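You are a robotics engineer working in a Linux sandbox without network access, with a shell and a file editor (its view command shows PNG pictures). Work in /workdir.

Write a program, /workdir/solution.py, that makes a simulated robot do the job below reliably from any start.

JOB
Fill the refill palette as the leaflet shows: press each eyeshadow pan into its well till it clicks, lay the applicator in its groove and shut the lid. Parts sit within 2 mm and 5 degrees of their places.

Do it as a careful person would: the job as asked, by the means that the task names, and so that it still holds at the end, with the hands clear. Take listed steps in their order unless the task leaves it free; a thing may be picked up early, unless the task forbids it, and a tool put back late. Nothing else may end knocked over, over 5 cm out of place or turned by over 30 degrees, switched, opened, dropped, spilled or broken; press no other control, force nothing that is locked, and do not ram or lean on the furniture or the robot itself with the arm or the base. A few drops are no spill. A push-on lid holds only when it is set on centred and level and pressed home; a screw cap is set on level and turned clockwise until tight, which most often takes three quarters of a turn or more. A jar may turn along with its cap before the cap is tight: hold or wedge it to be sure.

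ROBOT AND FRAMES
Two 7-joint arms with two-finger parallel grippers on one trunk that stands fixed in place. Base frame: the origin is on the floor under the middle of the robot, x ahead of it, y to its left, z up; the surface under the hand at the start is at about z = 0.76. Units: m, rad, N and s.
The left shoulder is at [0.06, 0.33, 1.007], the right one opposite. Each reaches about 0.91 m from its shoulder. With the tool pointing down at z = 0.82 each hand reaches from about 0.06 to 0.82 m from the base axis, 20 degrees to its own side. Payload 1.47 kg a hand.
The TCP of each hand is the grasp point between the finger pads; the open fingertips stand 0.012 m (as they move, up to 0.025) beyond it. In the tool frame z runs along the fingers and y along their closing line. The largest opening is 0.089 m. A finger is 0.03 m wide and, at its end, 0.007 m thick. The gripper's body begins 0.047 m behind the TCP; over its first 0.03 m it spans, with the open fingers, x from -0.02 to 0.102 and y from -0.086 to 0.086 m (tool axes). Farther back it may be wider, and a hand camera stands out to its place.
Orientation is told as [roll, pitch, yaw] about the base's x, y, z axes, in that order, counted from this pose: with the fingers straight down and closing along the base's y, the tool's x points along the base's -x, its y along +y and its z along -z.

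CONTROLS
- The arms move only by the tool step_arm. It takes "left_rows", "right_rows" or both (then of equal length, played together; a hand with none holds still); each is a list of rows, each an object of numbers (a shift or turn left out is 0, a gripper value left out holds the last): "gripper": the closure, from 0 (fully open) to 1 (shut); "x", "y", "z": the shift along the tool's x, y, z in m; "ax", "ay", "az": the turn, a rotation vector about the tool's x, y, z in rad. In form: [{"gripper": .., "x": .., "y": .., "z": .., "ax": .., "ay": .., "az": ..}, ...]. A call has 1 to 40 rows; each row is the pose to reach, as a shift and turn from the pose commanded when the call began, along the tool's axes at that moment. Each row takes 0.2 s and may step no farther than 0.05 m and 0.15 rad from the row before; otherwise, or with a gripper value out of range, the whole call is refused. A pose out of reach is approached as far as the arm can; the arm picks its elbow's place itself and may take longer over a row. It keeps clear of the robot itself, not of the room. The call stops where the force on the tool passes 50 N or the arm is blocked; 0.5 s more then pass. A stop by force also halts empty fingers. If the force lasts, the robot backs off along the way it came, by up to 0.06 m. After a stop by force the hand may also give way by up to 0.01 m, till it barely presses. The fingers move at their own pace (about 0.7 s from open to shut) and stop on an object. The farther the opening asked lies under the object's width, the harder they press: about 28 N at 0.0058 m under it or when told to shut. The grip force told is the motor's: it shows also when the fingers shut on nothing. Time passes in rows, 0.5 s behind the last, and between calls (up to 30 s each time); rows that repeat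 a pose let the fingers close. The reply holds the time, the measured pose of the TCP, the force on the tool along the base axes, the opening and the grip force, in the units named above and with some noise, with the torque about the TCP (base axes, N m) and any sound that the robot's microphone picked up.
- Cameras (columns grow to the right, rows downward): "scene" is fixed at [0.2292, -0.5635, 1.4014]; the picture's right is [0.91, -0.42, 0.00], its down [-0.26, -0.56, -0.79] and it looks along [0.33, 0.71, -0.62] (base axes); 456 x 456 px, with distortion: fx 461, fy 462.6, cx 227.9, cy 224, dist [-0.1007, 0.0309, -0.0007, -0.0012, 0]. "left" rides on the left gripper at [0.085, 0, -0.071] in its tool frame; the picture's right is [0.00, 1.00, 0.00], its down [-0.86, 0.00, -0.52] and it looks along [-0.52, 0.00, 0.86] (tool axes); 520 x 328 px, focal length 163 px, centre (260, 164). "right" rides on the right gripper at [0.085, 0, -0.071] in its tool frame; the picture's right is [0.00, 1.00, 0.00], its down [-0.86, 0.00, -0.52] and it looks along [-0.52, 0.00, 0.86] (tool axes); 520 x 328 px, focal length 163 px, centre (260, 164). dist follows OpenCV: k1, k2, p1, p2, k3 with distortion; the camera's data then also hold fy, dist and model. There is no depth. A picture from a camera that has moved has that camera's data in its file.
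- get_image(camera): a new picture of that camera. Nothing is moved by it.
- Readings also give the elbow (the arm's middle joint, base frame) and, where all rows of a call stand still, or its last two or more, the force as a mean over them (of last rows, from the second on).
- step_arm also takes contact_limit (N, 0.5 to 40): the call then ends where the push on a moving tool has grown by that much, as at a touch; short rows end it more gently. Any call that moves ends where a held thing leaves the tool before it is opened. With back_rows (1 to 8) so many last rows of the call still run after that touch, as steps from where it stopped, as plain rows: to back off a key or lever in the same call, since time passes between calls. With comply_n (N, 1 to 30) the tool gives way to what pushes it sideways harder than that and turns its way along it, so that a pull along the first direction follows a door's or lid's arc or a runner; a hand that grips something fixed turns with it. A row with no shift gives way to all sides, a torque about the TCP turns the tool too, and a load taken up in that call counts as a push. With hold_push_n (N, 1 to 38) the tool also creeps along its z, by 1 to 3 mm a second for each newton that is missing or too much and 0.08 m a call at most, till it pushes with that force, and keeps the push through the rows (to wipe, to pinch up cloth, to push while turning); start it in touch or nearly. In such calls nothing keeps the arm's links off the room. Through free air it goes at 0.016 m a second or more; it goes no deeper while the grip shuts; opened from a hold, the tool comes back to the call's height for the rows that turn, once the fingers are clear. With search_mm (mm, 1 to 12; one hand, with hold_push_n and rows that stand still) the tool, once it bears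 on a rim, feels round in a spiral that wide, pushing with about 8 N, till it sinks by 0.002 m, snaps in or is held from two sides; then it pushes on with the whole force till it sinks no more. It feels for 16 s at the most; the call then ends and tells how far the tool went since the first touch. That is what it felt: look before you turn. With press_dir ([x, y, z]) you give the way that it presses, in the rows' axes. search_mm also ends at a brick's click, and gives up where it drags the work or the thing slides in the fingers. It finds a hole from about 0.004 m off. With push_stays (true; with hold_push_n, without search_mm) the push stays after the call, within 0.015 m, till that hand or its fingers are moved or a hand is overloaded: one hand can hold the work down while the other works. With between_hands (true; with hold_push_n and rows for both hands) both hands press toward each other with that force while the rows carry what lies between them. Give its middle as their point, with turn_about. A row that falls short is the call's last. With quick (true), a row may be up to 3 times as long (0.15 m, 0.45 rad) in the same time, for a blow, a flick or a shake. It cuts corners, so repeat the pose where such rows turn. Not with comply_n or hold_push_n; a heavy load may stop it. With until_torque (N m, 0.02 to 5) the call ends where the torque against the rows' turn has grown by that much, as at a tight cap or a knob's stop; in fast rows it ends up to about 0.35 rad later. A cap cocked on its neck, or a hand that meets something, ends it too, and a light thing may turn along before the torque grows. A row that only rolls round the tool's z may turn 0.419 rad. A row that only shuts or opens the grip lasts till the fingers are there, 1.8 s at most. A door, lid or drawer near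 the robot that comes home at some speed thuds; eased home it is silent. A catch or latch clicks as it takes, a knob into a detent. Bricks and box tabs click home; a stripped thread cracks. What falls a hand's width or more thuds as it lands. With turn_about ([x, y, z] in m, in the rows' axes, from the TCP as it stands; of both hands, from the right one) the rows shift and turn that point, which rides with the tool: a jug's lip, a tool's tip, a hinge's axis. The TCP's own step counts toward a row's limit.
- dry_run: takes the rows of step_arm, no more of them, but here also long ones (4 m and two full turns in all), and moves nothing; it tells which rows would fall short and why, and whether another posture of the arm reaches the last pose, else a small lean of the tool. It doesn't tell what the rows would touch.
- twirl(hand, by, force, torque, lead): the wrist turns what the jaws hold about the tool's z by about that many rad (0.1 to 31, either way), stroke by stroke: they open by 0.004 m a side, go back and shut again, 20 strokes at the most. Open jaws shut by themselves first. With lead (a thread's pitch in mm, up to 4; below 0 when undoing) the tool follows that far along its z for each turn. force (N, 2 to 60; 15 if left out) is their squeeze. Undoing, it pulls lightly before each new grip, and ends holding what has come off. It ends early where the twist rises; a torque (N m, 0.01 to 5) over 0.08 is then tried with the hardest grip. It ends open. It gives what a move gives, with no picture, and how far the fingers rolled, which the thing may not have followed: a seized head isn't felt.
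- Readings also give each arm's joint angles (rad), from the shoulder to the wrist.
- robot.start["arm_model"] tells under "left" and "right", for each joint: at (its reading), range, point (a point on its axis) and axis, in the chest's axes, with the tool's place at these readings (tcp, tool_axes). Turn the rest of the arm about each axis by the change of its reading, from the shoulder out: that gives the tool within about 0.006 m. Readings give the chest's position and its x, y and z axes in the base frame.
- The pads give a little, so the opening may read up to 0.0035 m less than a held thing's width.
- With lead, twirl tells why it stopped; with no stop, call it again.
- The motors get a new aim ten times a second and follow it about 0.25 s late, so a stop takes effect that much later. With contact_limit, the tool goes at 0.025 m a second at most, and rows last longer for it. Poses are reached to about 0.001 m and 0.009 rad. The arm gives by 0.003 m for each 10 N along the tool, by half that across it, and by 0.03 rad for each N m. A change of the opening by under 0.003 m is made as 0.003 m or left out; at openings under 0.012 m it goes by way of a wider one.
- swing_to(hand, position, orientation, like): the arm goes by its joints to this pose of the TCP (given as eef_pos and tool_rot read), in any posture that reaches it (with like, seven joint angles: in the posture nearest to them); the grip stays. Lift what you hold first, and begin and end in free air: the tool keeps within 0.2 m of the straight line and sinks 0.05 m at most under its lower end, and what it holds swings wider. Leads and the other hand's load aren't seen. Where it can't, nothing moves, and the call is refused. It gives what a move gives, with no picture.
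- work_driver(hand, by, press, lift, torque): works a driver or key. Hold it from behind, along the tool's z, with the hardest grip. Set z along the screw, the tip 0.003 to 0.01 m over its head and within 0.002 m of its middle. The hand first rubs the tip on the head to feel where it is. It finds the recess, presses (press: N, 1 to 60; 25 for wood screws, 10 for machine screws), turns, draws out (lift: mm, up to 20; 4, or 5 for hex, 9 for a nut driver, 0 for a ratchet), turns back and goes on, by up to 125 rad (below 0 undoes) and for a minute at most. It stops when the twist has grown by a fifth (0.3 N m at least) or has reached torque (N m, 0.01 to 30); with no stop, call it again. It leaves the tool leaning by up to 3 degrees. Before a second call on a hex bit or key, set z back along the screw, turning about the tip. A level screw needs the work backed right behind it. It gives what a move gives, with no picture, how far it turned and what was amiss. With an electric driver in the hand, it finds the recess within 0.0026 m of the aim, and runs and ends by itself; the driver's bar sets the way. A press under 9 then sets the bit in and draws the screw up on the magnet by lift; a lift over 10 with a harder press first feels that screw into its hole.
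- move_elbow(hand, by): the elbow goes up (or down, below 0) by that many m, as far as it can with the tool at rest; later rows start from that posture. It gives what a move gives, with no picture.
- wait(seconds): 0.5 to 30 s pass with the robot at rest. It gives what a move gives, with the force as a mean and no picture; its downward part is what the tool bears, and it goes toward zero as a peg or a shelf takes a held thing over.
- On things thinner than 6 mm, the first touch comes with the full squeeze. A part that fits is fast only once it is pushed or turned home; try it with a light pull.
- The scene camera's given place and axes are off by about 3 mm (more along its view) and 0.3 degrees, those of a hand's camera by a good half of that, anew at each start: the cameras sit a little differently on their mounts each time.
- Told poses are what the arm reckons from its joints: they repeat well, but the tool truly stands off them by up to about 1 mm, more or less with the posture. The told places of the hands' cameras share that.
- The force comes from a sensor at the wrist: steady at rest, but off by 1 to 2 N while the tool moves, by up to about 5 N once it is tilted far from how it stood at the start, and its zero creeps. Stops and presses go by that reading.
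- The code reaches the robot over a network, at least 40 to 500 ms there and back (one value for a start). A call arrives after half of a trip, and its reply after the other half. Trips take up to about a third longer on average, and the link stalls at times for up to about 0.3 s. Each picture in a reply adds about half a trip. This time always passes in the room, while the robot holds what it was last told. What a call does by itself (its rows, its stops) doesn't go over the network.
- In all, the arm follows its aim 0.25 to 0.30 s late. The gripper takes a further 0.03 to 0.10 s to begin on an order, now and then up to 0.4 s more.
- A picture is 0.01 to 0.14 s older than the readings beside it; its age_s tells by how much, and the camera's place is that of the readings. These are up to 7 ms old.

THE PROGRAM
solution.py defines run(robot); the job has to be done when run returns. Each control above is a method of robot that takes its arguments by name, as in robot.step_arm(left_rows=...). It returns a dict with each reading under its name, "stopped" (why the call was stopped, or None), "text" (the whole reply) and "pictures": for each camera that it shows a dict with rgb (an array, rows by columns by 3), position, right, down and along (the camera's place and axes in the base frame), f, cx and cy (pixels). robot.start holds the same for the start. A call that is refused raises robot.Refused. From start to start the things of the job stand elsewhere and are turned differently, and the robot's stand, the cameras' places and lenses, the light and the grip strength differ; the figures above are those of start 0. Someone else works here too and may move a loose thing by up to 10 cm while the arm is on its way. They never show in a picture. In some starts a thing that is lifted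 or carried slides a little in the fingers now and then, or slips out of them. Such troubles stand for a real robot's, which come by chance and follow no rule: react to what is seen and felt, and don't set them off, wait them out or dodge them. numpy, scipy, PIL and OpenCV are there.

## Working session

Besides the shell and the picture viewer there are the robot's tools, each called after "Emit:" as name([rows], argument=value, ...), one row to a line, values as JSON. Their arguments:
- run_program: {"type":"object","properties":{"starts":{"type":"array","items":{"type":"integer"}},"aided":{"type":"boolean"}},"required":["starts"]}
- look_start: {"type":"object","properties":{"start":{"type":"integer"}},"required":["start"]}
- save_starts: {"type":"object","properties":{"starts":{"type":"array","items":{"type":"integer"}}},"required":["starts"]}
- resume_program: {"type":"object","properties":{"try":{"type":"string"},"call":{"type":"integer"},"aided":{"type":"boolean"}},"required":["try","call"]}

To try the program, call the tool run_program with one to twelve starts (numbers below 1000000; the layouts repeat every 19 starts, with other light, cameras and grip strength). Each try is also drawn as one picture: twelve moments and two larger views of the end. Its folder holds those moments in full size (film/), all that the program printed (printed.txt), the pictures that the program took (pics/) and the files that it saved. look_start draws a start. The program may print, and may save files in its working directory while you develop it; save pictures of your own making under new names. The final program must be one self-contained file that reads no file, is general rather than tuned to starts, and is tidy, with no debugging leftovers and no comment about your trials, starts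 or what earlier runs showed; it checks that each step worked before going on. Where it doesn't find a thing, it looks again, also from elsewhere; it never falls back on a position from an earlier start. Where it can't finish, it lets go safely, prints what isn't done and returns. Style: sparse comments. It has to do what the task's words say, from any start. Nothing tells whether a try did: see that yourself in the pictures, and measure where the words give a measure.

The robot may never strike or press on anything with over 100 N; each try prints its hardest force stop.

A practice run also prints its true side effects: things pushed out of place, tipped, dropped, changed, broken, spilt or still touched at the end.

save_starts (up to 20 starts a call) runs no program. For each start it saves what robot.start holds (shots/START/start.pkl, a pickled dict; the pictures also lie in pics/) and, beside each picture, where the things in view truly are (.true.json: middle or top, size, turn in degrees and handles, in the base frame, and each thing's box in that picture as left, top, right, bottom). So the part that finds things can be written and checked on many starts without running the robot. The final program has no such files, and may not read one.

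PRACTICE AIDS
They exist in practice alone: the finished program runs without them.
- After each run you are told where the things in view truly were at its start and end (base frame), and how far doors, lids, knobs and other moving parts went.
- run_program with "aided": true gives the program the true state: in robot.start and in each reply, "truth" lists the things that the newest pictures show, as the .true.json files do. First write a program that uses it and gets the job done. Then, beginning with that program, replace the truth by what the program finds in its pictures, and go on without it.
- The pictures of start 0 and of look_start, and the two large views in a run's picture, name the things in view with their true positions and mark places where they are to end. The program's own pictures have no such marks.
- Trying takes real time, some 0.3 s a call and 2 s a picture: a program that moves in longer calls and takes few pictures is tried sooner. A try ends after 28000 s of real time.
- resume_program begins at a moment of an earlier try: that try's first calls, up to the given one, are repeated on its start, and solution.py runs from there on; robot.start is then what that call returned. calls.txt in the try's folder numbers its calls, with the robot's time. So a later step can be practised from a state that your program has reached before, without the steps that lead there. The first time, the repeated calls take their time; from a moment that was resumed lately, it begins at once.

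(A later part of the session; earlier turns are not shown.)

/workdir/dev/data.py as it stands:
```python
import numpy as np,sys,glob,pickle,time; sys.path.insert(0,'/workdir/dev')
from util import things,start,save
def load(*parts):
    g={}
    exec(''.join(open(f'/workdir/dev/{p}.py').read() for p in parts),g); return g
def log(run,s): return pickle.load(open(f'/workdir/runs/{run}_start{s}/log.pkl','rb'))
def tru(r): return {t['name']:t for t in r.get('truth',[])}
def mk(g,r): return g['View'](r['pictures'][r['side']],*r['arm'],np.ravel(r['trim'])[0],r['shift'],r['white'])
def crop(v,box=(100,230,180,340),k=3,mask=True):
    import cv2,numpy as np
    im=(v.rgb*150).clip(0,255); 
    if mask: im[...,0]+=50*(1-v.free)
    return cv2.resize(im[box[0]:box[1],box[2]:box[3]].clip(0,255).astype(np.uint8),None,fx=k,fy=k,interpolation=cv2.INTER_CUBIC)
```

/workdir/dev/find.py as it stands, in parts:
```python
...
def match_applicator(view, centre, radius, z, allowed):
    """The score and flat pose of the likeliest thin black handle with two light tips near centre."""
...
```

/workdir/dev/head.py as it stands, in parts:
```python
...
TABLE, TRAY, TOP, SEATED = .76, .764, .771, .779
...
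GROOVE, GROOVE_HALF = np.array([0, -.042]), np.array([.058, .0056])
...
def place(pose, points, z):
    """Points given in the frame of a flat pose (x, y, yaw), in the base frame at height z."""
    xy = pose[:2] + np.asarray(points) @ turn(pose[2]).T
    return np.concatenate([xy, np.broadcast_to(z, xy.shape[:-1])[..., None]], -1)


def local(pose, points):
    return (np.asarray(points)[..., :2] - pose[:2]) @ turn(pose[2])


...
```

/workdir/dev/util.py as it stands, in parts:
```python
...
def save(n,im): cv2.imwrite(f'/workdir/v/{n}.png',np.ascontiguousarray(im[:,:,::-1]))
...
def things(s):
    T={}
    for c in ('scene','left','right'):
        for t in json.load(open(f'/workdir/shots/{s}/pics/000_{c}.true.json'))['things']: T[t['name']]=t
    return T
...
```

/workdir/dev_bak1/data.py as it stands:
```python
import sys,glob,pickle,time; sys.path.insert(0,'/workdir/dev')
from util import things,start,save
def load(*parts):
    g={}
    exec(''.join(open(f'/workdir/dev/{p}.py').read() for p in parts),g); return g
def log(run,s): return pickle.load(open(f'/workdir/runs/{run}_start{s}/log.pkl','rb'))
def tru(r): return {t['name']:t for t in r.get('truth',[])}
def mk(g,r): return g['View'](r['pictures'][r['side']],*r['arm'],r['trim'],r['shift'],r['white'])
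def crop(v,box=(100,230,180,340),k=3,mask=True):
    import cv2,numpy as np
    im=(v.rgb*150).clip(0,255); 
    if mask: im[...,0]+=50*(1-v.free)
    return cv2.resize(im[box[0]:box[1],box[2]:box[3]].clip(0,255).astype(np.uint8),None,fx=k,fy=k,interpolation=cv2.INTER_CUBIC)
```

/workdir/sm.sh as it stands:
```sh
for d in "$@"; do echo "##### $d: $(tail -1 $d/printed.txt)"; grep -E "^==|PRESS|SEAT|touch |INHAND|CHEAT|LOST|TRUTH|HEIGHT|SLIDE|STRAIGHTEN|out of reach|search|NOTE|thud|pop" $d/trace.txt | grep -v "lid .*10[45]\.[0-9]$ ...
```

View /workdir/start0/pics/000_scene.png

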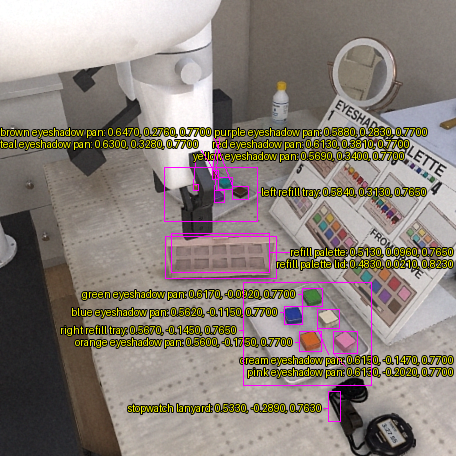

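```bash
cd /workdir; sh sm.sh runs/015_*45* runs/015_*52* | sed -E 's/ snap SEAT \[[^]]*\] 0.773 0/ ok/; s/\(777\)//g'; grep -h INHAND runs/01[245]*/trace.txt | awk '{gsub(/[][]/," "); print}' | awk '{ if ($5>1.2 || $5<-1.2 || $3>1.2 || $3<-1.2) print }'
```

```text
##### runs/015_start45: done
<STRAIGHTEN> 
 cream SLIDE [-60. 0.] TRUTH refill palette [0.627, -0.078, 0.765] -> [0.568, -0.08, 0.765] 28.0 0 H 777.5 IN [-2.2 0.1 0. ] t0 touch 1.1 Pr 0.1 ok 
 yellow <STRAIGHTEN> H 777.7 IN [-0.6 -0. -0.7] t0 touch 3.8 Pl -0.3 ok 
 orange H 777.6 TRUTH orange [0.667, -0.327, 0.771] -> [0.558, -0.066, 0.777] -64.0 0 LOST orange look 24 search orange side 1.0 H 784.3(784) IN [-0.9 0.6 0.7] t1 touch 1.4 Pr 0.2 ok 
 red H 776.5 IN [-0.9 0.2 2.2] t0 touch 4.6 Pl 3.3 ok 
 pink H 776.8 TRUTH pink [0.721, -0.351, 0.771] -> [0.624, -0.046, 0.777] -64.0 0 LOST pink look 39 search pink side 0.9 H 783.1(784) IN [-1.2 0.3 0.1] t1 touch 1.4 Pr 0.3 ok 
 green H 776.2 IN [-1.2 0.2 -0.5] t0 touch 3.4 Pr -0.1 ok 
 teal H 776.5 IN [-1. 0.1 -1.3] t1 touch 1.5 Pl 0.0 ok 
 blue H 777.0 IN [-2. 0.5 0.2] t1 touch 1.2 Pr -0.1 ok 
 purple H 777.3 <thud> TRUTH purple [0.688, 0.149, 0.771] -> [0.521, -0.062, 0.786] 157.0 0 LOST purple look 64 search purple side 0.9 H 782.9(792) IN [ 1.3 0.1 -8.8] t0 touch 0.0 Pr -2.7 [] SEAT [-0.6 -4.5] 0.775 14 
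 brown <STRAIGHTEN> H 775.9 IN [-0.6 0.2 0. ] t1 touch 3.9 Pl 1.5 [] SEAT [-0.4 -0.6] 0.774 0 SLIDE [34.6 0.4] TRUTH refill palette [0.559, -0.083, 0.765] -> [0.593, -0.085, 0.765] 28.0 0 
 applicator SLIDE [-30. 0.] TRUTH refill palette [0.593, -0.085, 0.765] -> [0.565, -0.087, 0.765] 28.0 0 H 775.4(78) IN [-1.5 -0.1 0.7] t0 SEAT [ 1.2 -0.5] 0.77 0 
 lid TRUTH refill palette lid [0.526, -0.015, 0.823] -> [0.561, -0.08, 0.799] None None 18.6 TRUTH refill palette lid [0.561, -0.08, 0.799] -> [0.564, -0.085, 0.783] None None 2.2
##### runs/015_start52: done
<STRAIGHTEN> <STRAIGHTEN> 
 cream SLIDE [-70. 0.] TRUTH refill palette [0.638, -0.062, 0.765] -> [0.567, -0.063, 0.765] -81.0 0 H 774.0 IN [ 2.2 0.2 -4.9] t0 touch 0.8 Pr -0.2 [] SEAT [ 0.6 -3.2] 0.775 13 
 yellow H 777.2 IN [-0.8 -0.3 0.1] t0 touch 3.9 Pl 0.3 ok 
 orange H 776.9 IN [-0.2 0. 1.3] t1 touch 2.8 Pr 1.8 ok 
 red H 775.9 IN [-1.4 0.5 0.5] t0 touch 3.7 Pl -0.0 ok 
 pink H 777.0 IN [-0.2 0.2 -0.2] t1 touch 1.1 Pr 0.0 ok 
 green H 777.3 IN [-1.1 0.1 1.4] t0 touch 4.7 Pr 1.5 ok 
 teal H 777.4 IN [-0.6 0.1 -0.9] t1 touch 1.0 Pl -0.1 ok 
 blue H 777.4 IN [-0.6 -0.1 0.4] t0 touch 3.6 Pr -0.0 ok 
 purple H 778.3 IN [-0.2 -0.1 -0.1] t0 touch 3.5 Pl -0.3 ok 
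 brown H 777.0 IN [-0.8 0.4 -0.2] t1 touch 3.1 Pl -0.7 ok SLIDE [44.3 0.3] TRUTH refill palette [0.563, -0.053, 0.765] -> [0.607, -0.054, 0.765] -82.0 0 
 applicator H 774.6(78) IN [0.7 0.4 1.2] t0 SEAT [-1. -1.3] 0.77 0 
 lid <STRAIGHTEN> TRUTH refill palette lid [0.686, -0.042, 0.823] -> [0.612, -0.053, 0.798] None None 17.8 TRUTH refill palette lid [0.612, -0.053, 0.798] -> [0.607, -0.053, 0.785] None None 4.3
  INHAND yellow   2.9  1.3 -0.5  tilt 1
  INHAND red   2.1  0.3 -0.3  tilt 0
  INHAND teal   2.1  0.6 -0.1  tilt 1
  INHAND purple  2.1 0.2 0.2  tilt 0
  INHAND brown   2.7  0.9 -0.4  tilt 0
  INHAND yellow  -2.   0.2 -0.8  tilt 1
  INHAND orange   1.3 -0.1 -0.3  tilt 0
  INHAND teal  -1.3  0.5 -0.7  tilt 1
  INHAND brown  -1.6 -0.   0.2  tilt 1
  INHAND applicator  -1.9 -0.1  0.4  tilt 0
  INHAND cream  -1.4 -0.3 -0.7  tilt 1
  INHAND yellow  -1.6  0.  -0.4  tilt 1
  INHAND pink  -1.8 -0.5  0.4  tilt 0
  INHAND green   1.4 -0.4 -0.7  tilt 0
  INHAND teal  -1.4 -0.1  0.1  tilt 1
  INHAND brown  -3.7 -0.2  0.7  tilt 1
  INHAND applicator  -1.7  0.1  0.2  tilt 1
  INHAND cream  -1.9  0.1  0.3  tilt 0
  INHAND green  -1.7 -0.2  0.3  tilt 1
  INHAND teal   1.5  0.2 -0.   tilt 1
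  INHAND blue  -1.9  0.1 -0.6  tilt 1
  INHAND teal  -1.4 -0.2  0.3  tilt 0
  INHAND brown  -1.8  0.7  0.2  tilt 1
  INHAND applicator  -1.3 -0.1 -0.5  tilt 1
  INHAND cream  -2.2  0.1  0.   tilt 0
  INHAND red  -0.9  0.2  2.2  tilt 0
  INHAND teal  -1.   0.1 -1.3  tilt 1
  INHAND blue  -2.   0.5  0.2  tilt 1
  INHAND purple   1.3  0.1 -8.8  tilt 0
  INHAND applicator  -1.5 -0.1  0.7  tilt 0
  INHAND cream   1.4 -0.3 -0.   tilt 0
  INHAND yellow  -2.1 -0.8 -0.1  tilt 0
  INHAND orange   1.8 -0.3 -0.4  tilt 0
  INHAND red  -1.5 -0.3  0.4  tilt 0
  INHAND pink   1.3 -0.3 -0.2  tilt 0
  INHAND teal  -2.2 -0.4 -0.8  tilt 1
  INHAND blue   1.9 -0.  -0.6  tilt 1
  INHAND purple  -1.4 -0.4 -1.1  tilt 1
  INHAND brown  -1.8 -0.3 -0.6  tilt 1
  INHAND applicator  -2.1 -0.  -0.2  tilt 0
  INHAND applicator  -1.6 -0.5  0.1  tilt 43
  INHAND cream   2.2  0.2 -4.9  tilt 0
  INHAND orange  -0.2  0.   1.3  tilt 1
  INHAND red  -1.4  0.5  0.5  tilt 0
  INHAND green  -1.1  0.1  1.4  tilt 0
```

```bash
cd /workdir; grep -A32 '== cream' runs/015_*52*/trace.txt | cut -c1-200; grep -A26 '== green' runs/012_*32*/trace.txt | cut -c1-200
```

```text
== cream
SLIDE [-70.   0.]
    r t66.5 n15 [ 380.2 -420.9  948.9] y-84.0 l-0.0 j[ 0.1 -0.5 -0.3]-1.81 f[ 0.4  0.4 -0.1] w0.0  
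    l t72.1 n24 [543.   31.  918.8] y-123.5 l-0.0 j[0.2 0.4 0.4]-1.65 f[0.2 0.  0.2] w12.9  
    l t75.0 n10 [585.6 -71.3 796.1] y-81.8 l0.4 j[0.5 0.8 0.3]-2.48 f[0.1 0.  0. ] w12.9  
  look 6 hover side -1.1
  found palette [637.3 -62.2 278.5] err [-0.7 -0.2 -0.6] 609 519 0.87 -0.5
    l t76.8 n3 [585.9 -69.4 782.2] y-81.5 l-0.2 j[0.5 0.8 0.3]-2.48 f[ 0.  -0.2  0.1] w12.9  
    l t78.6 n5 [585.5 -69.4 768. ] y-81.5 l-0.2 j[0.5 0.9 0.3]-2.50 f[ 0.2 -0.1  0. ] w12.9 {'contact_limit': 4} 
    l t79.7 n1 [585.8 -69.5 768.2] y-81.5 l-0.2 j[0.5 0.9 0.3]-2.50 f[0.1 0.7 1.5] w8.5  
    l t83.5 n10 [516.4 -70.  768. ] y-81.5 l-0.1 j[0.5 0.7 0.3]-2.59 f[2.1 0.3 4. ] w8.5 {'contact_limit': 10} 
    l t85.0 n3 [515.4 -69.1 767.6] y-81.4 l-0.1 j[0.5 0.7 0.3]-2.59 f[ 0.1 -0.3  0.1] w11.9  
    l t86.5 n4 [515.7 -69.4 795.7] y-81.5 l-0.1 j[0.5 0.6 0.3]-2.58 f[ 0.2 -0.3  0.2] w11.9  
  look 7 slid side -1.0
  TRUTH refill palette [0.638, -0.062, 0.765] -> [0.567, -0.063, 0.765] -81.0 0 
  TRUTH refill palette lid [0.717, -0.05, 0.823] -> [0.647, -0.051, 0.823] None None 105.0
  found palette [566.8 -62.8 278.5] err [-0.2  0.2 -0.5] 585 514 0.91 -0.5
    l t91.3 n17 [381.4 421.  950.2] y-51.6 l-0.1 j[-0.1 -0.5 -0.1]-2.02 f[ 0.5 -0.4 -0.1] w11.9  
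    r t94.4 n12 [ 614.  -300.   820.6] y-89.9 l-0.0 j[ 0.2  0.4 -0.2]-1.58 f[ 0.   0.5 -0.2] w38.1  
  look 8 above cream side -0.2
  found cream [ 667.7 -299.    -1. ] err [-3.3  1.  -0. ] 0.61 75 0.99
    r t96.6 n5 [ 669.2 -300.7  812.3] y-89.9 l-0.1 j[ 0.2  0.6 -0.1]-1.59 f[ 0.   0.9 -0.2] w38.1  
  look 9 above cream side 0.0
  found cream [ 669.  -299.9   -0.8] err [-2.   0.1  0.2] 0.71 76 1.0
  HEIGHT cream 774.0 [0.764, 0.777]
    r t98.7 n5 [ 668.5 -302.5  778.8] y-90.9 l0.0 j[ 0.2  0.7 -0.1]-1.58 f[0.1 0.8 0.2] w38.1  
    r t100.2 n4 [ 668.9 -302.4  767.3] y-90.9 l0.0 j[ 0.2  0.7 -0.1]-1.58 f[0.2 0.8 0.2] w38.1 {'contact_limit': 5} 
    r t101.4 n1 [ 669.1 -302.3  767.8] y-90.9 l0.3 j[ 0.2  0.7 -0.1]-1.57 f[0.4 1.2 0.8] w27.9  
  look 10 gripped cream side 0.8
  HELD cream [-0.3 -0.  -5.2]
    r t106.9 n22 [587.9  14.1 794.4] y8.3 l0.1 j[0.4 0.7 0.2]-2.62 f[-0.2  0.4  0.1] w27.9  
  look 11 hover side 0.0
  found palette [566.3 -62.6 278.5] err [-0.7  0.4 -0.5] 703 659 0.92 -1.2
== green
    r t199.3 n26 [ 557.4 -147.8  909.9] y-174.0 l0.1 j0.33 f[ 0.1  0.1 -0.3] w37.8  
    r t203.9 n19 [ 571.4 -186.8  821.5] y80.1 l-0.1 j2.09 f[0.1 0.  0.2] w37.8  
  look 31 above green side 1.1
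  found green [ 611.4 -196.1   81.7] err [-1.6 -2.1 -0.3] 0.87 80 1.0
    r t206.3 n5 [ 610.9 -194.6  811.4] y80.1 l-0.0 j2.06 f[ 0.2 -0.1 -0.3] w37.8  
  look 32 above green side 1.1
  found green [ 611.9 -196.2   81.2] err [-1.1 -2.2 -0.8] 0.79 80 1.0
  HEIGHT green 775.0 {'name': 'green eyeshadow pan', 'centre': [0.613, -0.194, 0.77], 'size': [0.028, 0.028, 0.013], 'yaw': -98.0, 'tilt': 0, 'foot_top_z': [0.764, 0.777]}
    r t208.7 n5 [ 612.2 -193.8  779.2] y81.0 l-0.0 j2.06 f[ 0.4 -0.3  0. ] w37.8  
    r t210.6 n5 [ 612.7 -194.1  767.3] y81.0 l-0.1 j2.06 f[0.3 0.1 0.1] w37.8 {'contact_limit': 5} 
    r t211.8 n1 [ 612.8 -194.1  767.6] y81.0 l-0.1 j2.06 f[0.4 0.  0.6] w28.1  
  look 33 gripped green side 1.1
  HELD green [-0.3  0.  -5.4]
    r t218.5 n27 [559.2 -36.1 909.8] y-117.2 l-0.2 j-0.36 f[ 0.2 -0.3 -0.1] w28.1  
    r t223.2 n19 [523.7  67.6 793.4] y-11.9 l-0.2 j-1.81 f[0.1 0.1 0.2] w28.1  
  look 34 hover side 1.1
  found palette [516.5  -6.9 258. ] err [-0.5  0.1  0. ] 619 442 0.85 [ 1.3 -0.   0. ]
  INHAND green [ 0.1  0.4 -0.7] tilt 0
    r t225.8 n6 [523.1  67.8 781.1] y-11.9 l-0.0 j-1.80 f[0.2 0.2 0.1] w28.1  
    r t227.9 n5 [524.3  67.2 774.6] y-11.9 l-0.2 j-1.81 f[0.2 0.  0.5] w28.1 {'contact_limit': 3} stopped in row 5 (right hand): the force on the tool changed by as much as was asked; the commanded po
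  touch 1.0 [ 0.6 -0.1  1. ]
    r t230.3 n16 [523.7  67.3 773.5] y-11.8 l-0.3 j-1.81 f[-0.4 -0.9  1.6] w28.1 {'contact_limit': 20} heard: snap | stopped in row 8 (right hand): the force on the tool changed by as much as was aske
  PRESS green right -0.1 ['heard: snap']
    r t232.3 n3 [524.7  66.6 773.5] y-11.8 l-0.3 j-1.81 f[ 0.5 -0.3  0.4] w30.8  
    r t234.0 n4 [524.7  66.7 801.6] y-11.8 l-0.3 j-1.83 f[ 0.3 -0.2  0.1] w30.8  
  look 35 seated green side 1.1
```

```bash
cd /workdir; grep -l pop runs/*/trace.txt runs/*/printed.txt 2>/dev/null; grep -h -B4 -A2 pop runs/*/trace.txt | cut -c1-220 | head -20; cat dev/util.py; python - <<'E'
import sys; sys.path.insert(0,'dev')
from util import *
import numpy as np
for s in range(19):
    T=things(s)
    p=T['refill palette']
    print(s,'pal',p['centre'][:2],p['yaw'],'|',[(n[:14],t['centre'][:2],round(t['centre'][2]+t['size'][2]/2,2)) for n,t in T.items() if 'centre' in t and 'eyeshadow' not in n and 'refill' not in n and 'size' in t and t['centre'][0]<.7 and abs(t['centre'][1])<.5])
E
```

```text
runs/006_start11/printed.txt
import pickle,cv2,numpy as np
def proj(pic,P):
    d=np.asarray(P)-pic['position']
    z=d@pic['along']
    return np.stack([pic['cx']+pic['f']*(d@pic['right'])/z,pic['cy']+pic['f']*(d@pic['down'])/z],-1)
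def rect(pic,c,yaw,z,half,res,off=0.5):
    xs=np.arange(-half[0],half[0],res)+res/2; ys=np.arange(half[1],-half[1],-res)-res/2
    X,Y=np.meshgrid(xs,ys); ca,sa=np.cos(yaw),np.sin(yaw)
    P=np.stack([c[0]+ca*X-sa*Y,c[1]+sa*X+ca*Y,X*0+z],-1)
    uv=(proj(pic,P)-off).astype(np.float32)
    return cv2.remap(pic['rgb'],uv[...,0],uv[...,1],cv2.INTER_CUBIC)
def grid(im,half,res,step=0.01):
    im=im.copy()
    for x in np.arange(-np.floor(half[0]/step)*step,half[0],step):
        u=int(round((x+half[0])/res)); cv2.line(im,(u,0),(u,8),(255,255,0),1); cv2.putText(im,f'{x*1000:.0f}',(u-10,20),0,0.35,(255,255,0))
    for y in np.arange(-np.floor(half[1]/step)*step,half[1],step):
        u=int(round((half[1]-y)/res)); cv2.line(im,(0,u),(8,u),(255,255,0),1); cv2.putText(im,f'{y*1000:.0f}',(10,u+4),0,0.35,(255,255,0))
    return im
def save(n,im): cv2.imwrite(f'/workdir/v/{n}.png',np.ascontiguousarray(im[:,:,::-1]))
import json
def things(s):
    T={}
    for c in ('scene','left','right'):
        for t in json.load(open(f'/workdir/shots/{s}/pics/000_{c}.true.json'))['things']: T[t['name']]=t
    return T
def start(s): return pickle.load(open(f'/workdir/shots/{s}/start.pkl','rb'))
0 pal [0.513, 0.096] 158.0 | []
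1 pal [0.558, 0.039] 103.0 | []
2 pal [0.519, 0.044] 37.0 | [('knotted lanyar', [0.568, -0.332], 0.77)]
3 pal [0.63, -0.064] -89.0 | [('little powder ', [0.61, 0.41], 0.79), ('knotted lanyar', [0.618, -0.432], 0.77)]
4 pal [0.699, 0.065] -20.0 | []
5 pal [0.646, -0.014] -79.0 | [('little powder ', [0.66, 0.46], 0.79)]
6 pal [0.644, 0.011] 176.0 | [('little powder ', [0.66, 0.46], 0.79)]
7 pal [0.627, -0.078] 28.0 | [('whistle', [0.639, -0.466], 0.78)]
8 pal [0.589, -0.085] -166.0 | []
9 pal [0.609, 0.023] 0.0 | []
10 pal [0.6, -0.078] -6.0 | [('little powder ', [0.66, 0.41], 0.79)]
11 pal [0.602, -0.021] -88.0 | []
12 pal [0.638, -0.014] -102.0 | [('little powder ', [0.66, 0.46], 0.79)]
13 pal [0.517, -0.01] -102.0 | [('knotted lanyar', [0.568, -0.382], 0.77)]
14 pal [0.638, -0.062] -81.0 | [('little powder ', [0.61, 0.41], 0.79)]
15 pal [0.55, -0.056] 45.0 | []
16 pal [0.566, -0.022] -172.0 | [('knotted lanyar', [0.618, -0.382], 0.77)]
17 pal [0.55, 0.063] -158.0 | []
18 pal [0.513, 0.053] -161.0 | []
```

```bash
cd /workdir; grep -n "lid" runs/015_*47*/trace.txt | cut -c1-200 | head; grep -A42 '== purple' runs/015_*47*/trace.txt | grep -vE "found|HELD|INHAND" | cut -c1-130;  grep -A34 '== applicator' runs/015_*48*/trace.txt | cut -c1-170
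```

```text
45:  look 7 slid side 1.6
47:  TRUTH refill palette lid [0.61, 0.103, 0.823] -> [0.561, 0.103, 0.823] None None 105.0
302:  TRUTH refill palette lid [0.555, 0.102, 0.823] -> [0.555, 0.1, 0.824] None None 103.3
331:  TRUTH refill palette lid [0.555, 0.1, 0.824] -> [0.554, 0.1, 0.824] None None 103.6
344:  look 59 slid side 1.1
346:  TRUTH refill palette lid [0.554, 0.1, 0.824] -> [0.578, 0.1, 0.824] None None 103.9
373:== lid
374:  lid by left -0.035 0 0.035
380:  look 65 lid side 1.1
381:  TRUTH refill palette lid [0.578, 0.1, 0.824] -> [0.576, 0.026, 0.798] None None 17.6
== purple
    r t351.0 n16 [ 380.2 -418.8  950.3] y51.6 l-0.0 j[-0.2 -0.5 -0.1]2.02 f[ 0.4  0.1 -0.8] w30.9  
    l t354.8 n14 [670.6 282.  821.1] y159.9 l0.2 j[ 0.1  0.6 -0. ]0.28 f[-0.3  0.4  0.4] w38.1  
  look 48 above purple side 1.1
    l t357.5 n5 [652.  230.  812.2] y159.9 l-0.1 j[ 0.2  0.6 -0. ]0.18 f[0.2 0.2 0.1] w38.1  
  look 49 above purple side 1.1
  HEIGHT purple 779.0 [0.764, 0.777]
    l t360.0 n4 [656.8 231.6 782.9] y154.1 l-0.2 j[0.2 0.6 0. ]0.29 f[0.  0.  0.4] w38.1  
    l t361.7 n4 [656.4 231.8 770.7] y153.6 l0.2 j[0.2 0.7 0. ]0.29 f[-0.1  0.1  0.3] w38.1 {'contact_limit': 5} 
    l t363.3 n1 [656.4 231.9 770.9] y153.6 l0.2 j[0.2 0.7 0. ]0.29 f[-0.1  0.3  0.8] w27.9  
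  look 50 gripped purple side 1.1
    l t368.5 n18 [589.6  14.6 793.3] y88.8 l-0.0 j[0.3 0.7 0.3]0.93 f[0.  0.1 0. ] w27.9  
  look 51 hover side 1.1
    l t371.4 n6 [590.   12.1 780.1] y88.8 l-0.0 j[0.3 0.7 0.3]0.93 f[0.  0.2 0. ] w27.9  
    l t373.1 n5 [590.4  11.7 777.4] y88.8 l-0.0 j[0.3 0.7 0.3]0.93 f[ 0.2 -0.2  0.3] w27.9 {'contact_limit': 3} stopped in row 4 (
  touch 4.5 [0.3 0.2 4.5]
    l t375.8 n16 [590.2  11.8 774.1] y88.3 l-0.1 j[0.3 0.7 0.3]0.94 f[ 0.   0.  -2.8] w27.9 {'contact_limit': 20} heard: snap | st
  PRESS purple left 1.2 ['heard: snap']
    l t377.5 n3 [589.6  11.7 775.6] y88.3 l0.2 j[0.3 0.7 0.3]0.93 f[ 0.4 -0.1  0.3] w30.9  
    l t379.3 n4 [589.1  11.8 801.4] y88.3 l0.1 j[0.3 0.7 0.3]0.94 f[-0.2 -0.1  0.1] w30.9  
  look 52 seated purple side 1.1
  TRUTH refill palette lid [0.555, 0.102, 0.823] -> [0.555, 0.1, 0.824] None None 103.3
  SEAT purple [0.1 0.6] 0.773 0
== brown
    l t385.0 n19 [703.5 248.1 820.3] y170.2 l0.1 j[ 0.1  0.7 -0. ]0.05 f[-0.1  0.1  0.4] w38.1  
  look 53 above brown side 1.1
    l t387.6 n5 [695.8 192.9 812. ] y170.1 l0.1 j[ 0.2  0.8 -0. ]-0.04 f[-0.2  0.1  0. ] w38.1  
  look 54 above brown side 1.1
  HEIGHT brown 778.3 [0.764, 0.777]
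    l t390.1 n4 [703.2 194.3 783. ] y167.9 l-0.2 j[ 0.2  0.8 -0. ]0.00 f[-0.5  0.1  0.4] w38.1  
    l t392.1 n5 [701.9 193.7 770.9] y167.9 l-0.2 j[ 0.2  0.8 -0. ]-0.00 f[ 0.  -0.2  0.2] w38.1 {'contact_limit': 5} 
    l t393.4 n1 [702.  193.7 771.3] y167.9 l-0.2 j[ 0.2  0.8 -0. ]-0.00 f[ 0.1 -0.1  0.5] w27.9  
  look 55 gripped brown side 1.1
    l t399.2 n20 [625.7  10.  794.2] y88.1 l-0.1 j[0.3 0.8 0.3]0.97 f[-0.2  0.   0.4] w27.9  
== applicator
    l t446.1 n26 [575.4  29.7 910.7] y158.1 l0.2 j[ 0.7  0.5 -0.2]-0.09 f[ 0.2 -0.6 -0.2] w24.0  
    l t451.1 n20 [588.5 141.6 823.8] y-87.9 l-0.0 j[ 0.8  0.5 -0.5]-1.76 f[ 0.1 -0.5 -0.6] w24.0  
  look 60 above applicator side -0.7
  found applicator [642.2 155.4  94.9] err [-0.8  8.4 -0.2] 0.44 58 0.78
    l t453.9 n5 [643.3 142.4 809.8] y-88.0 l0.1 j[ 0.7  0.7 -0.5]-1.71 f[-0.2 -0.6 -0.2] w24.0  
  look 61 above applicator side -0.7
  found applicator [642.8 148.1  94.6] err [-0.2  1.1 -0.4] 0.39 70 0.95
  HEIGHT applicator 779.7 [0.771, 0.78]
    l t456.5 n4 [642.4 151.3 786.5] y-85.4 l-0.3 j[ 0.7  0.7 -0.5]-1.74 f[-0.3 -0.6 -0.3] w24.0  
    l t458.3 n4 [642.8 150.5 777.7] y-85.4 l0.1 j[ 0.7  0.7 -0.5]-1.73 f[ 0.2 -0.3 -0.2] w24.0 {'contact_limit': 5} 
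    l t459.7 n1 [643.3 150.6 779.2] y-85.4 l0.1 j[ 0.7  0.7 -0.5]-1.73 f[ 0.3 -0.4  1.3] w0.0  
    l t461.5 n3 [642.8 150.8 778.6] y-85.4 l-0.0 j[ 0.7  0.7 -0.5]-1.73 f[ 0.  -0.4 -0.5] w24.0  
    l t463.2 n4 [642.9 151.  799.4] y-85.4 l-0.0 j[ 0.7  0.7 -0.5]-1.74 f[ 0.1 -0.2 -0.6] w24.0  
    l t469.4 n26 [593.9 147.  910.1] y115.4 l-0.0 j[ 0.4  0.3 -0.1]0.82 f[-0.1 -0.6 -0.7] w24.0  
    l t471.8 n7 [588.2 146.2 823.8] y94.8 l-0.0 j[ 0.4  0.4 -0.1]1.18 f[ 0.2 -0.5 -0.3] w24.0  
  look 62 above applicator side -0.7
  TRUTH eyeshadow applicator [0.643, 0.147, 0.775] -> [0.648, 0.148, 0.775] -85.0 45 
  found applicator [648.1 146.8  94.7] err [ 0.1 -1.2 -0.3] 0.63 72 0.97
    l t474.7 n5 [642.3 150.  811. ] y94.2 l-0.0 j[ 0.4  0.6 -0.1]1.23 f[ 0.  -0.4 -0.5] w24.0  
  look 63 above applicator side -0.7
  found applicator [647.8 146.5  94.7] err [-0.2 -1.5 -0.3] 0.61 72 0.97
  HEIGHT applicator 776.2 [0.769, 0.782]
    l t477.5 n5 [647.9 146.  781.3] y94.7 l-0.0 j[ 0.4  0.7 -0.1]1.22 f[-0.1 -0.4 -0.5] w24.0  
    l t479.1 n3 [648.8 147.1 774.2] y94.7 l-0.0 j[ 0.4  0.7 -0.1]1.22 f[ 0.1 -0.5 -0.3] w24.0 {'contact_limit': 5} 
    l t480.6 n1 [648.8 147.1 774.2] y94.7 l-0.0 j[ 0.4  0.7 -0.1]1.22 f[ 0.2 -0.4 -0.7] w8.8  
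  look 64 gripped applicator side -0.7
  HELD applicator [ 0.5  0.  -1.3]
    l t486.7 n22 [ 559.  -119.4  795.8] y-4.9 l-0.1 j[0.6 0.9 0.3]2.38 f[ 0.1 -0.5 -0.4] w8.8  
  look 65 hover side -0.7
  found palette [562.6 -77.7 354.7] err [-0.4  0.3 -0.3] 574 278 0.94 -1.1
  INHAND applicator [-1.6 -0.5  0.1] tilt 43
    l t489.6 n6 [ 559.3 -119.7  780. ] y-5.4 l-0.1 j[0.6 0.9 0.3]2.39 f[-0.1 -0.6 -0.4] w8.8  
    l t491.8 n6 [ 559.6 -120.3  771.7] y-5.4 l-0.1 j[0.6 0.9 0.3]2.38 f[ 0.1 -0.9 -0.4] w8.8 {'contact_limit': 3} 
    l t493.8 n4 [ 559.6 -120.3  771.8] y-5.4 l-0.1 j[0.6 0.9 0.3]2.38 f[ 0.1 -0.8 -0.6] w13.9  
```

```bash
cd /workdir; for d in runs/01[245]_*; do grep -A3 "SEAT applicator" $d/trace.txt | grep -E "SEAT|found appl" | cut -c1-140 | paste -sd' '; done; python - <<'E'
import sys; sys.path.insert(0,'dev')
from data import *
T=things(4)
for n,t in T.items():
    if 'applicator' in n or 'tray' in n or 'palette' in n: print(t)
G=load('head','view','find','hand')
ims=[]
for s in (42,43,47):
    L=log('015',s)
    row=[]
    for tag in ('above applicator','laid'):
        r=[r for t,r in L if t==tag][-1]
        row.append(crop(mk(G,r),(60,280,150,370),2,False))
    r=[r for t,r in L if t=='shut'][-1]
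    row.append(crop(mk(G,r),(60,280,150,370),2,False))
    ims.append(np.hstack(row))
save('a',np.vstack(ims[:2]))
E
```

```text
  SEAT applicator [-0.3  0. ] 0.77 0   found applicator [474.4   6.2 257.5] err [-0.6  1.2 -0.5] 47 0.6351351351351351 [ 0.2 -1.2]
  SEAT applicator [0.7 0.2] 0.77 0   found applicator [570.5   0.1 258.3] err [-1.5 -0.9  0.3] 45 0.6081081081081081 [-0.1 -1.2]
  SEAT applicator [-0.  0.] 0.77 0   found applicator [559.3 -60.9 268.4] err [-0.7 -1.9 -1.6] 45 0.6081081081081081 [ 0.1 -0.4]



  SEAT applicator [-0.5  0. ] 0.77 0   found applicator [555.4 -40.8 192.5] err [ 0.4  0.2 -0.5] 45 0.6081081081081081 [-0.4 -0.6]
  SEAT applicator [-0.4 -0.7] 0.77 0   found applicator [652.5  25.8 340.4] err [1.5 0.8 0.4] 45 0.6081081081081081 [-0.5  1. ]
  SEAT applicator [-1.   0.4] 0.77 0   found applicator [572.9 -15.6 277.7] err [-2.1 -0.6 -3.4] 34 0.4927536231884058 [-0.6 -1.2]
  SEAT applicator [ 1.2 -0.5] 0.77 0   found applicator [ 583.9 -123.1   26.9] err [-1.1 -1.1 -1.1] 41 0.5540540540540541 [-0.1 -0.8]
  SEAT applicator [ 0.5 -0. ] 0.77 0   found applicator [572.8 -20.4  -1.5] err [-2.2  0.6  0.5] 45 0.6081081081081081 [0.1 0.9]
  SEAT applicator [ 0.7 -0.1] 0.77 45   found applicator [ 559.6 -118.4  354.1] err [-0.4  1.6 -0.9] 39 0.5571428571428572 [0.8 1.2]
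  SEAT applicator [-1.  -1.3] 0.77 0   found applicator [563.6 -58.8 279.6] err [-0.4  0.2  1.6] 60 0.8695652173913043 [-0.9 -0.7]
{'name': 'refill palette', 'centre': [0.699, 0.065, 0.765], 'size': [0.196, 0.112, 0.011], 'yaw': -20.0, 'tilt': 0, 'foot_top_z': [0.76, 0.771], 'box': [311, 170, 378, 219]}
{'name': 'eyeshadow applicator', 'centre': [0.654, 0.277, 0.775], 'size': [0.11, 0.009, 0.009], 'yaw': -88.0, 'tilt': 0, 'foot_top_z': [0.771, 0.78], 'box': [399, 189, 437, 193]}
{'name': 'refill palette lid', 'centre': [0.727, 0.14, 0.823], 'handles': [[0.73, 0.149, 0.881]], 'moves': 'turns', 'axis': [-0.94, 0.34, 0.0], 'pivot': [0.719, 0.117, 0.771], 'now': 105.0, 'shut_open': [0.0, 105.0], 'box': [354, 183, 419, 245]}
{'name': 'left refill tray', 'centre': [0.706, 0.278, 0.765], 'size': [0.18, 0.16, 0.011], 'yaw': -88.0, 'tilt': 0, 'foot_top_z': [0.76, 0.771], 'box': [372, 180, 450, 220]}
{'name': 'right refill tray', 'centre': [0.708, -0.2, 0.765], 'size': [0.18, 0.16, 0.011], 'yaw': -89.0, 'tilt': 0, 'foot_top_z': [0.76, 0.771], 'box': [229, 181, 289, 220]}
```

View /workdir/v/a.png

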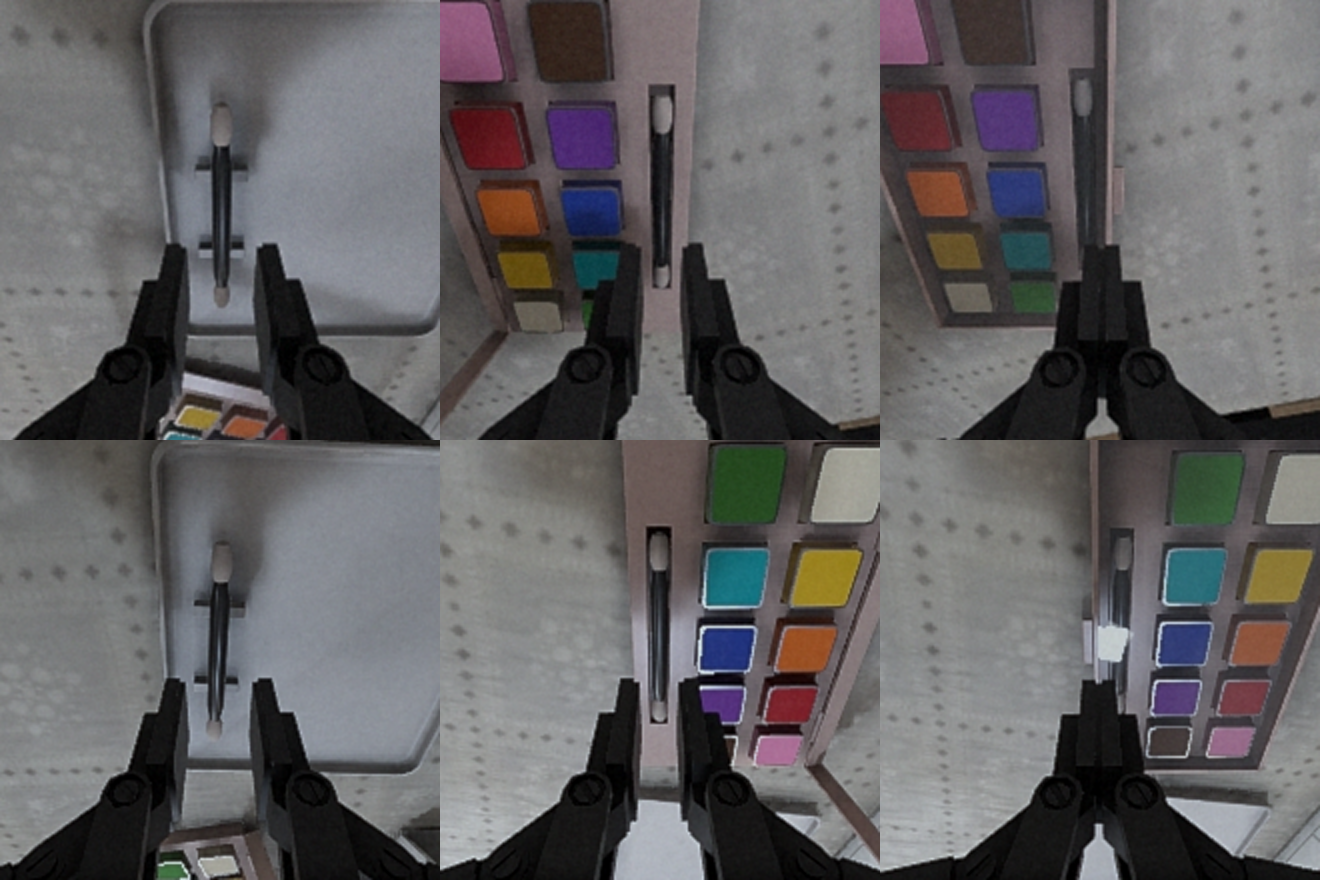

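```bash
cd /workdir; grep -B3 pop runs/006_start11/printed.txt | cut -c1-330 | tail -5; for s in 42 45; do sed -n '/== lid/,$p' runs/015_start$s/trace.txt | cut -c1-150; done; python - <<'E'
import sys; sys.path.insert(0,'dev')
from data import *
G=load('head','view','find','hand')
globals().update({k:v for k,v in G.items() if not k.startswith('__') and k not in('log',)})
yes=lambda p,n: 1
for run,s in [('015',42),('015',43),('015',45),('015',47),('015',48),('015',52),('014',31),('014',41),('014',46)]:
    L=log(run,s); out=[]
    for t,r in L:
        if t in('laid','slid','inspect','seated brown','seated blue'):
            v=mk(G,r); p=tru(r).get('refill palette')
            if not p: continue
            pal=np.r_[p['centre'][:2],np.radians(p['yaw'])]
            sc,pose=match_applicator(v,place(pal,GROOVE,0)[:2],.04,TOP,yes)
            out.append(f"{t[:4]} {sc:.2f} {np.round((local(pal,pose)-GROOVE)*1000)}")
    print(s,' | '.join(out))
E
```

```text
  push: cmd [589.2  53.  779. ] at [591.8  54.3 796.2] f [-3.8 -6.4 23.8] w 0.0281 gf 21.5 ['heard: snap']
  push: cmd [589.2  53.  776. ] at [591.8  54.3 796.1] f [-6.  -8.3 28.4] w 0.0281 gf 21.2 []
  push: cmd [589.2  53.  773. ] at [591.8  54.3 796.1] f [ -8.2 -10.4  32.9] w 0.0281 gf 21.6 []
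  eased: cmd [589.2  53.  796.1] at [588.5  53.6 796.2] f [0.7 0.2 0.5] w 0.0281 gf 22.3 ['heard: pop']
== lid
  lid by left -0.035 3.141592653589793 0.035
    l t431.6 n9 [666.1 161.3 910.2] y159.7 l-0.0 j[-0.5  1.3  1.7]-0.47 f[-0.3  0.   0.2] w40.0  
    l t434.4 n11 [665.3 161.3 864.5] y159.7 l-0.0 j[-0.5  1.4  1.7]-0.50 f[-0.2 -0.1  0.4] w40.0 {'contact_limit': 4} 
    l t441.8 n32 [631.4  68.6 783.6] y160.2 l0.2 j[-0.4  1.5  1.6]-0.69 f[ 0.  -0.7  1.2] w84.0 {'contact_limit': 8} 
    l t444.1 n8 [627.5  57.6 784.4] y160.2 l0.2 j[-0.3  1.5  1.6]-0.70 f[-0.2  0.   0.2] w84.0 {'contact_limit': 4} 
    l t445.1 n2 [627.4  57.7 821.4] y160.2 l-0.0 j[-0.3  1.4  1.6]-0.69 f[-0.3 -0.1  0.2] w84.0  
  look 79 lid side -0.7
  TRUTH refill palette lid [0.694, 0.14, 0.823] -> [0.668, 0.07, 0.799] None None 18.5
    l t446.6 n3 [649.5  16.9 809.9] y159.6 l0.4 j[-0.1  1.4  1.6]-0.62 f[-0.2 -0.1  0.1] w0.0  
    l t447.9 n13 [649.4  16.8 805.8] y159.6 l0.4 j[-0.1  1.4  1.6]-0.63 f[-0.1  0.1 -0.1] w0.0 {'contact_limit': 2} stopped in row 4 (left hand): the 
    l t451.4 n16 [645.7  19.  782.9] y159.6 l-0.0 j[-0.2  1.5  1.6]-0.65 f[-0.2 -0.1  0.7] w0.0 {'contact_limit': 4} heard: click | stopped in row 14 
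    l t452.6 n3 [644.8  18.5 831.2] y159.7 l0.3 j[-0.2  1.4  1.6]-0.63 f[-0.2 -0.2  0. ] w0.0  
  look 80 shut side -0.6
  TRUTH refill palette lid [0.668, 0.07, 0.799] -> [0.666, 0.064, 0.781] None None -0.0
== lid
  lid by left -0.035 0 0.035
    l t606.6 n9 [489.9 -22.1 909.3] y28.4 l-0.0 j[-0.1  0.5  1. ]1.66 f[-0.5 -0.2  0.2] w40.1  
    l t609.8 n11 [488.8 -21.5 863.8] y28.4 l-0.2 j[-0.1  0.6  0.9]1.63 f[-0.3  0.   0.4] w40.1 {'contact_limit': 4} 
    l t617.5 n32 [ 537.5 -109.8  785.5] y28.3 l0.1 j[0.3 0.9 0.7]1.57 f[-0.2  0.1  1.3] w84.7 {'contact_limit': 8} 
    l t620.1 n8 [ 543.2 -120.3  784.8] y28.3 l0.1 j[0.3 1.  0.7]1.58 f[-0.5  0.2  0.3] w84.7 {'contact_limit': 4} 
    l t621.6 n2 [ 543.  -120.   821.8] y28.4 l0.1 j[0.3 0.9 0.8]1.59 f[-0.2  0.2  0.4] w84.3  
  look 84 lid side 0.8
  TRUTH refill palette lid [0.526, -0.015, 0.823] -> [0.561, -0.08, 0.799] None None 18.6
    l t623.8 n3 [ 587.  -129.   809.7] y28.2 l-0.0 j[0.4 1.1 0.7]1.70 f[-0.4  0.3  0. ] w0.0  
    l t625.3 n13 [ 587.4 -129.5  807.7] y28.3 l-0.0 j[0.4 1.1 0.7]1.70 f[-0.6  0.5 -0.1] w0.0 {'contact_limit': 2} stopped in row 3 (left hand): the f
    l t628.9 n16 [ 584.  -126.9  788. ] y28.3 l0.1 j[0.4 1.1 0.7]1.68 f[-0.3  0.2  1.2] w0.0 {'contact_limit': 4} stopped in row 13 (left hand): the f
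    l t631.0 n16 [ 584.1 -126.9  787.8] y28.3 l0.1 j[0.4 1.1 0.7]1.68 f[-0.6  0.1  1.3] w0.0 {'contact_limit': 8} stopped in row 6 (left hand): the fo
    l t633.2 n16 [ 584.  -126.7  787.5] y28.4 l-0.2 j[0.4 1.1 0.7]1.68 f[-0.9  0.9  2.1] w0.0 {'contact_limit': 12} stopped in row 7 (left hand): the 
    l t635.9 n16 [ 583.8 -126.6  787.6] y28.4 l-0.2 j[0.4 1.1 0.7]1.68 f[-1.2  1.5  2.9] w0.0 {'contact_limit': 16} stopped in row 9 (left hand): the 
    l t639.0 n16 [ 583.8 -126.7  787.6] y28.5 l-0.1 j[0.4 1.1 0.7]1.68 f[-0.9  0.8  2.4] w0.0 {'contact_limit': 22} stopped in row 11 (left hand): the
    l t640.6 n3 [ 583.7 -127.6  830. ] y28.5 l-0.0 j[0.4 1.1 0.7]1.70 f[-0.3  0.1  0.2] w0.0  
  look 85 shut side 0.8
  TRUTH refill palette lid [0.561, -0.08, 0.799] -> [0.564, -0.085, 0.783] None None 2.2
42 insp 0.05 [ 34. -20.] | insp 0.05 [ 31. -23.] | slid 0.00 [ -60. -128.] | seat 0.01 [-14. -18.] | seat 0.00 [ -58. -129.] | slid 0.10 [-19.  -4.] | laid 0.55 [-2.  1.]
43 insp 0.06 [  5. -18.] | insp 0.07 [  7. -21.] | slid 0.00 [  79. -117.] | seat 0.00 [  79. -117.] | seat 0.00 [  81. -116.] | slid 0.00 [  79. -117.] | laid 0.39 [2. 1.]
45 insp 0.04 [27. -2.] | insp 0.02 [  7. -20.] | slid 0.01 [ 0. -1.] | slid 0.00 [-135.  -41.] | seat 0.00 [-135.  -41.] | seat 0.06 [ 19. -20.] | slid 0.00 [-135.  -41.] | slid 0.00 [-135.  -41.] | laid 0.57 [1. 1.]
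47 insp 0.09 [-19.   1.] | insp 0.06 [22. -1.] | slid 0.00 [ -98. -102.] | seat 0.04 [  3. -19.] | seat 0.04 [ 11. -22.] | slid 0.05 [-1.  2.] | laid 0.53 [-1. -0.]
48 insp 0.12 [ 13. -37.] | insp 0.18 [ 13. -37.] | slid 0.18 [-3.  2.] | seat 0.00 [ -89. -110.] | seat 0.00 [ -89. -110.] | slid 0.19 [-1.  2.] | laid 0.53 [1. 2.]
52 insp 0.04 [ 34. -20.] | insp 0.05 [-14. -19.] | slid 0.00 [  83. -114.] | seat 0.00 [  83. -114.] | seat 0.00 [  85. -113.] | slid 0.00 [  85. -113.] | laid 0.36 [-2.  1.]
31 insp 0.06 [  3. -18.] | insp 0.08 [-10. -16.] | slid 0.00 [117. -79.] | insp 0.06 [ 35. -18.] | seat 0.00 [119. -77.] | seat 0.02 [-16. -20.] | slid 0.03 [ 35. -17.] | laid 0.58 [1. 1.]
41 insp 0.02 [ 15. -20.] | insp 0.02 [ -0. -19.] | slid 0.00 [ 100. -100.] | seat 0.08 [ 19. -18.] | seat 0.00 [ 100. -100.] | slid 0.00 [ 100. -100.] | laid 0.61 [ 1. -0.]
46 insp 0.15 [ 12. -17.] | insp 0.14 [ -5. -19.] | slid 0.26 [ -1. -20.] | seat 0.18 [ -1. -20.] | seat 0.29 [-29. -18.] | laid 0.58 [-2. -0.]
```

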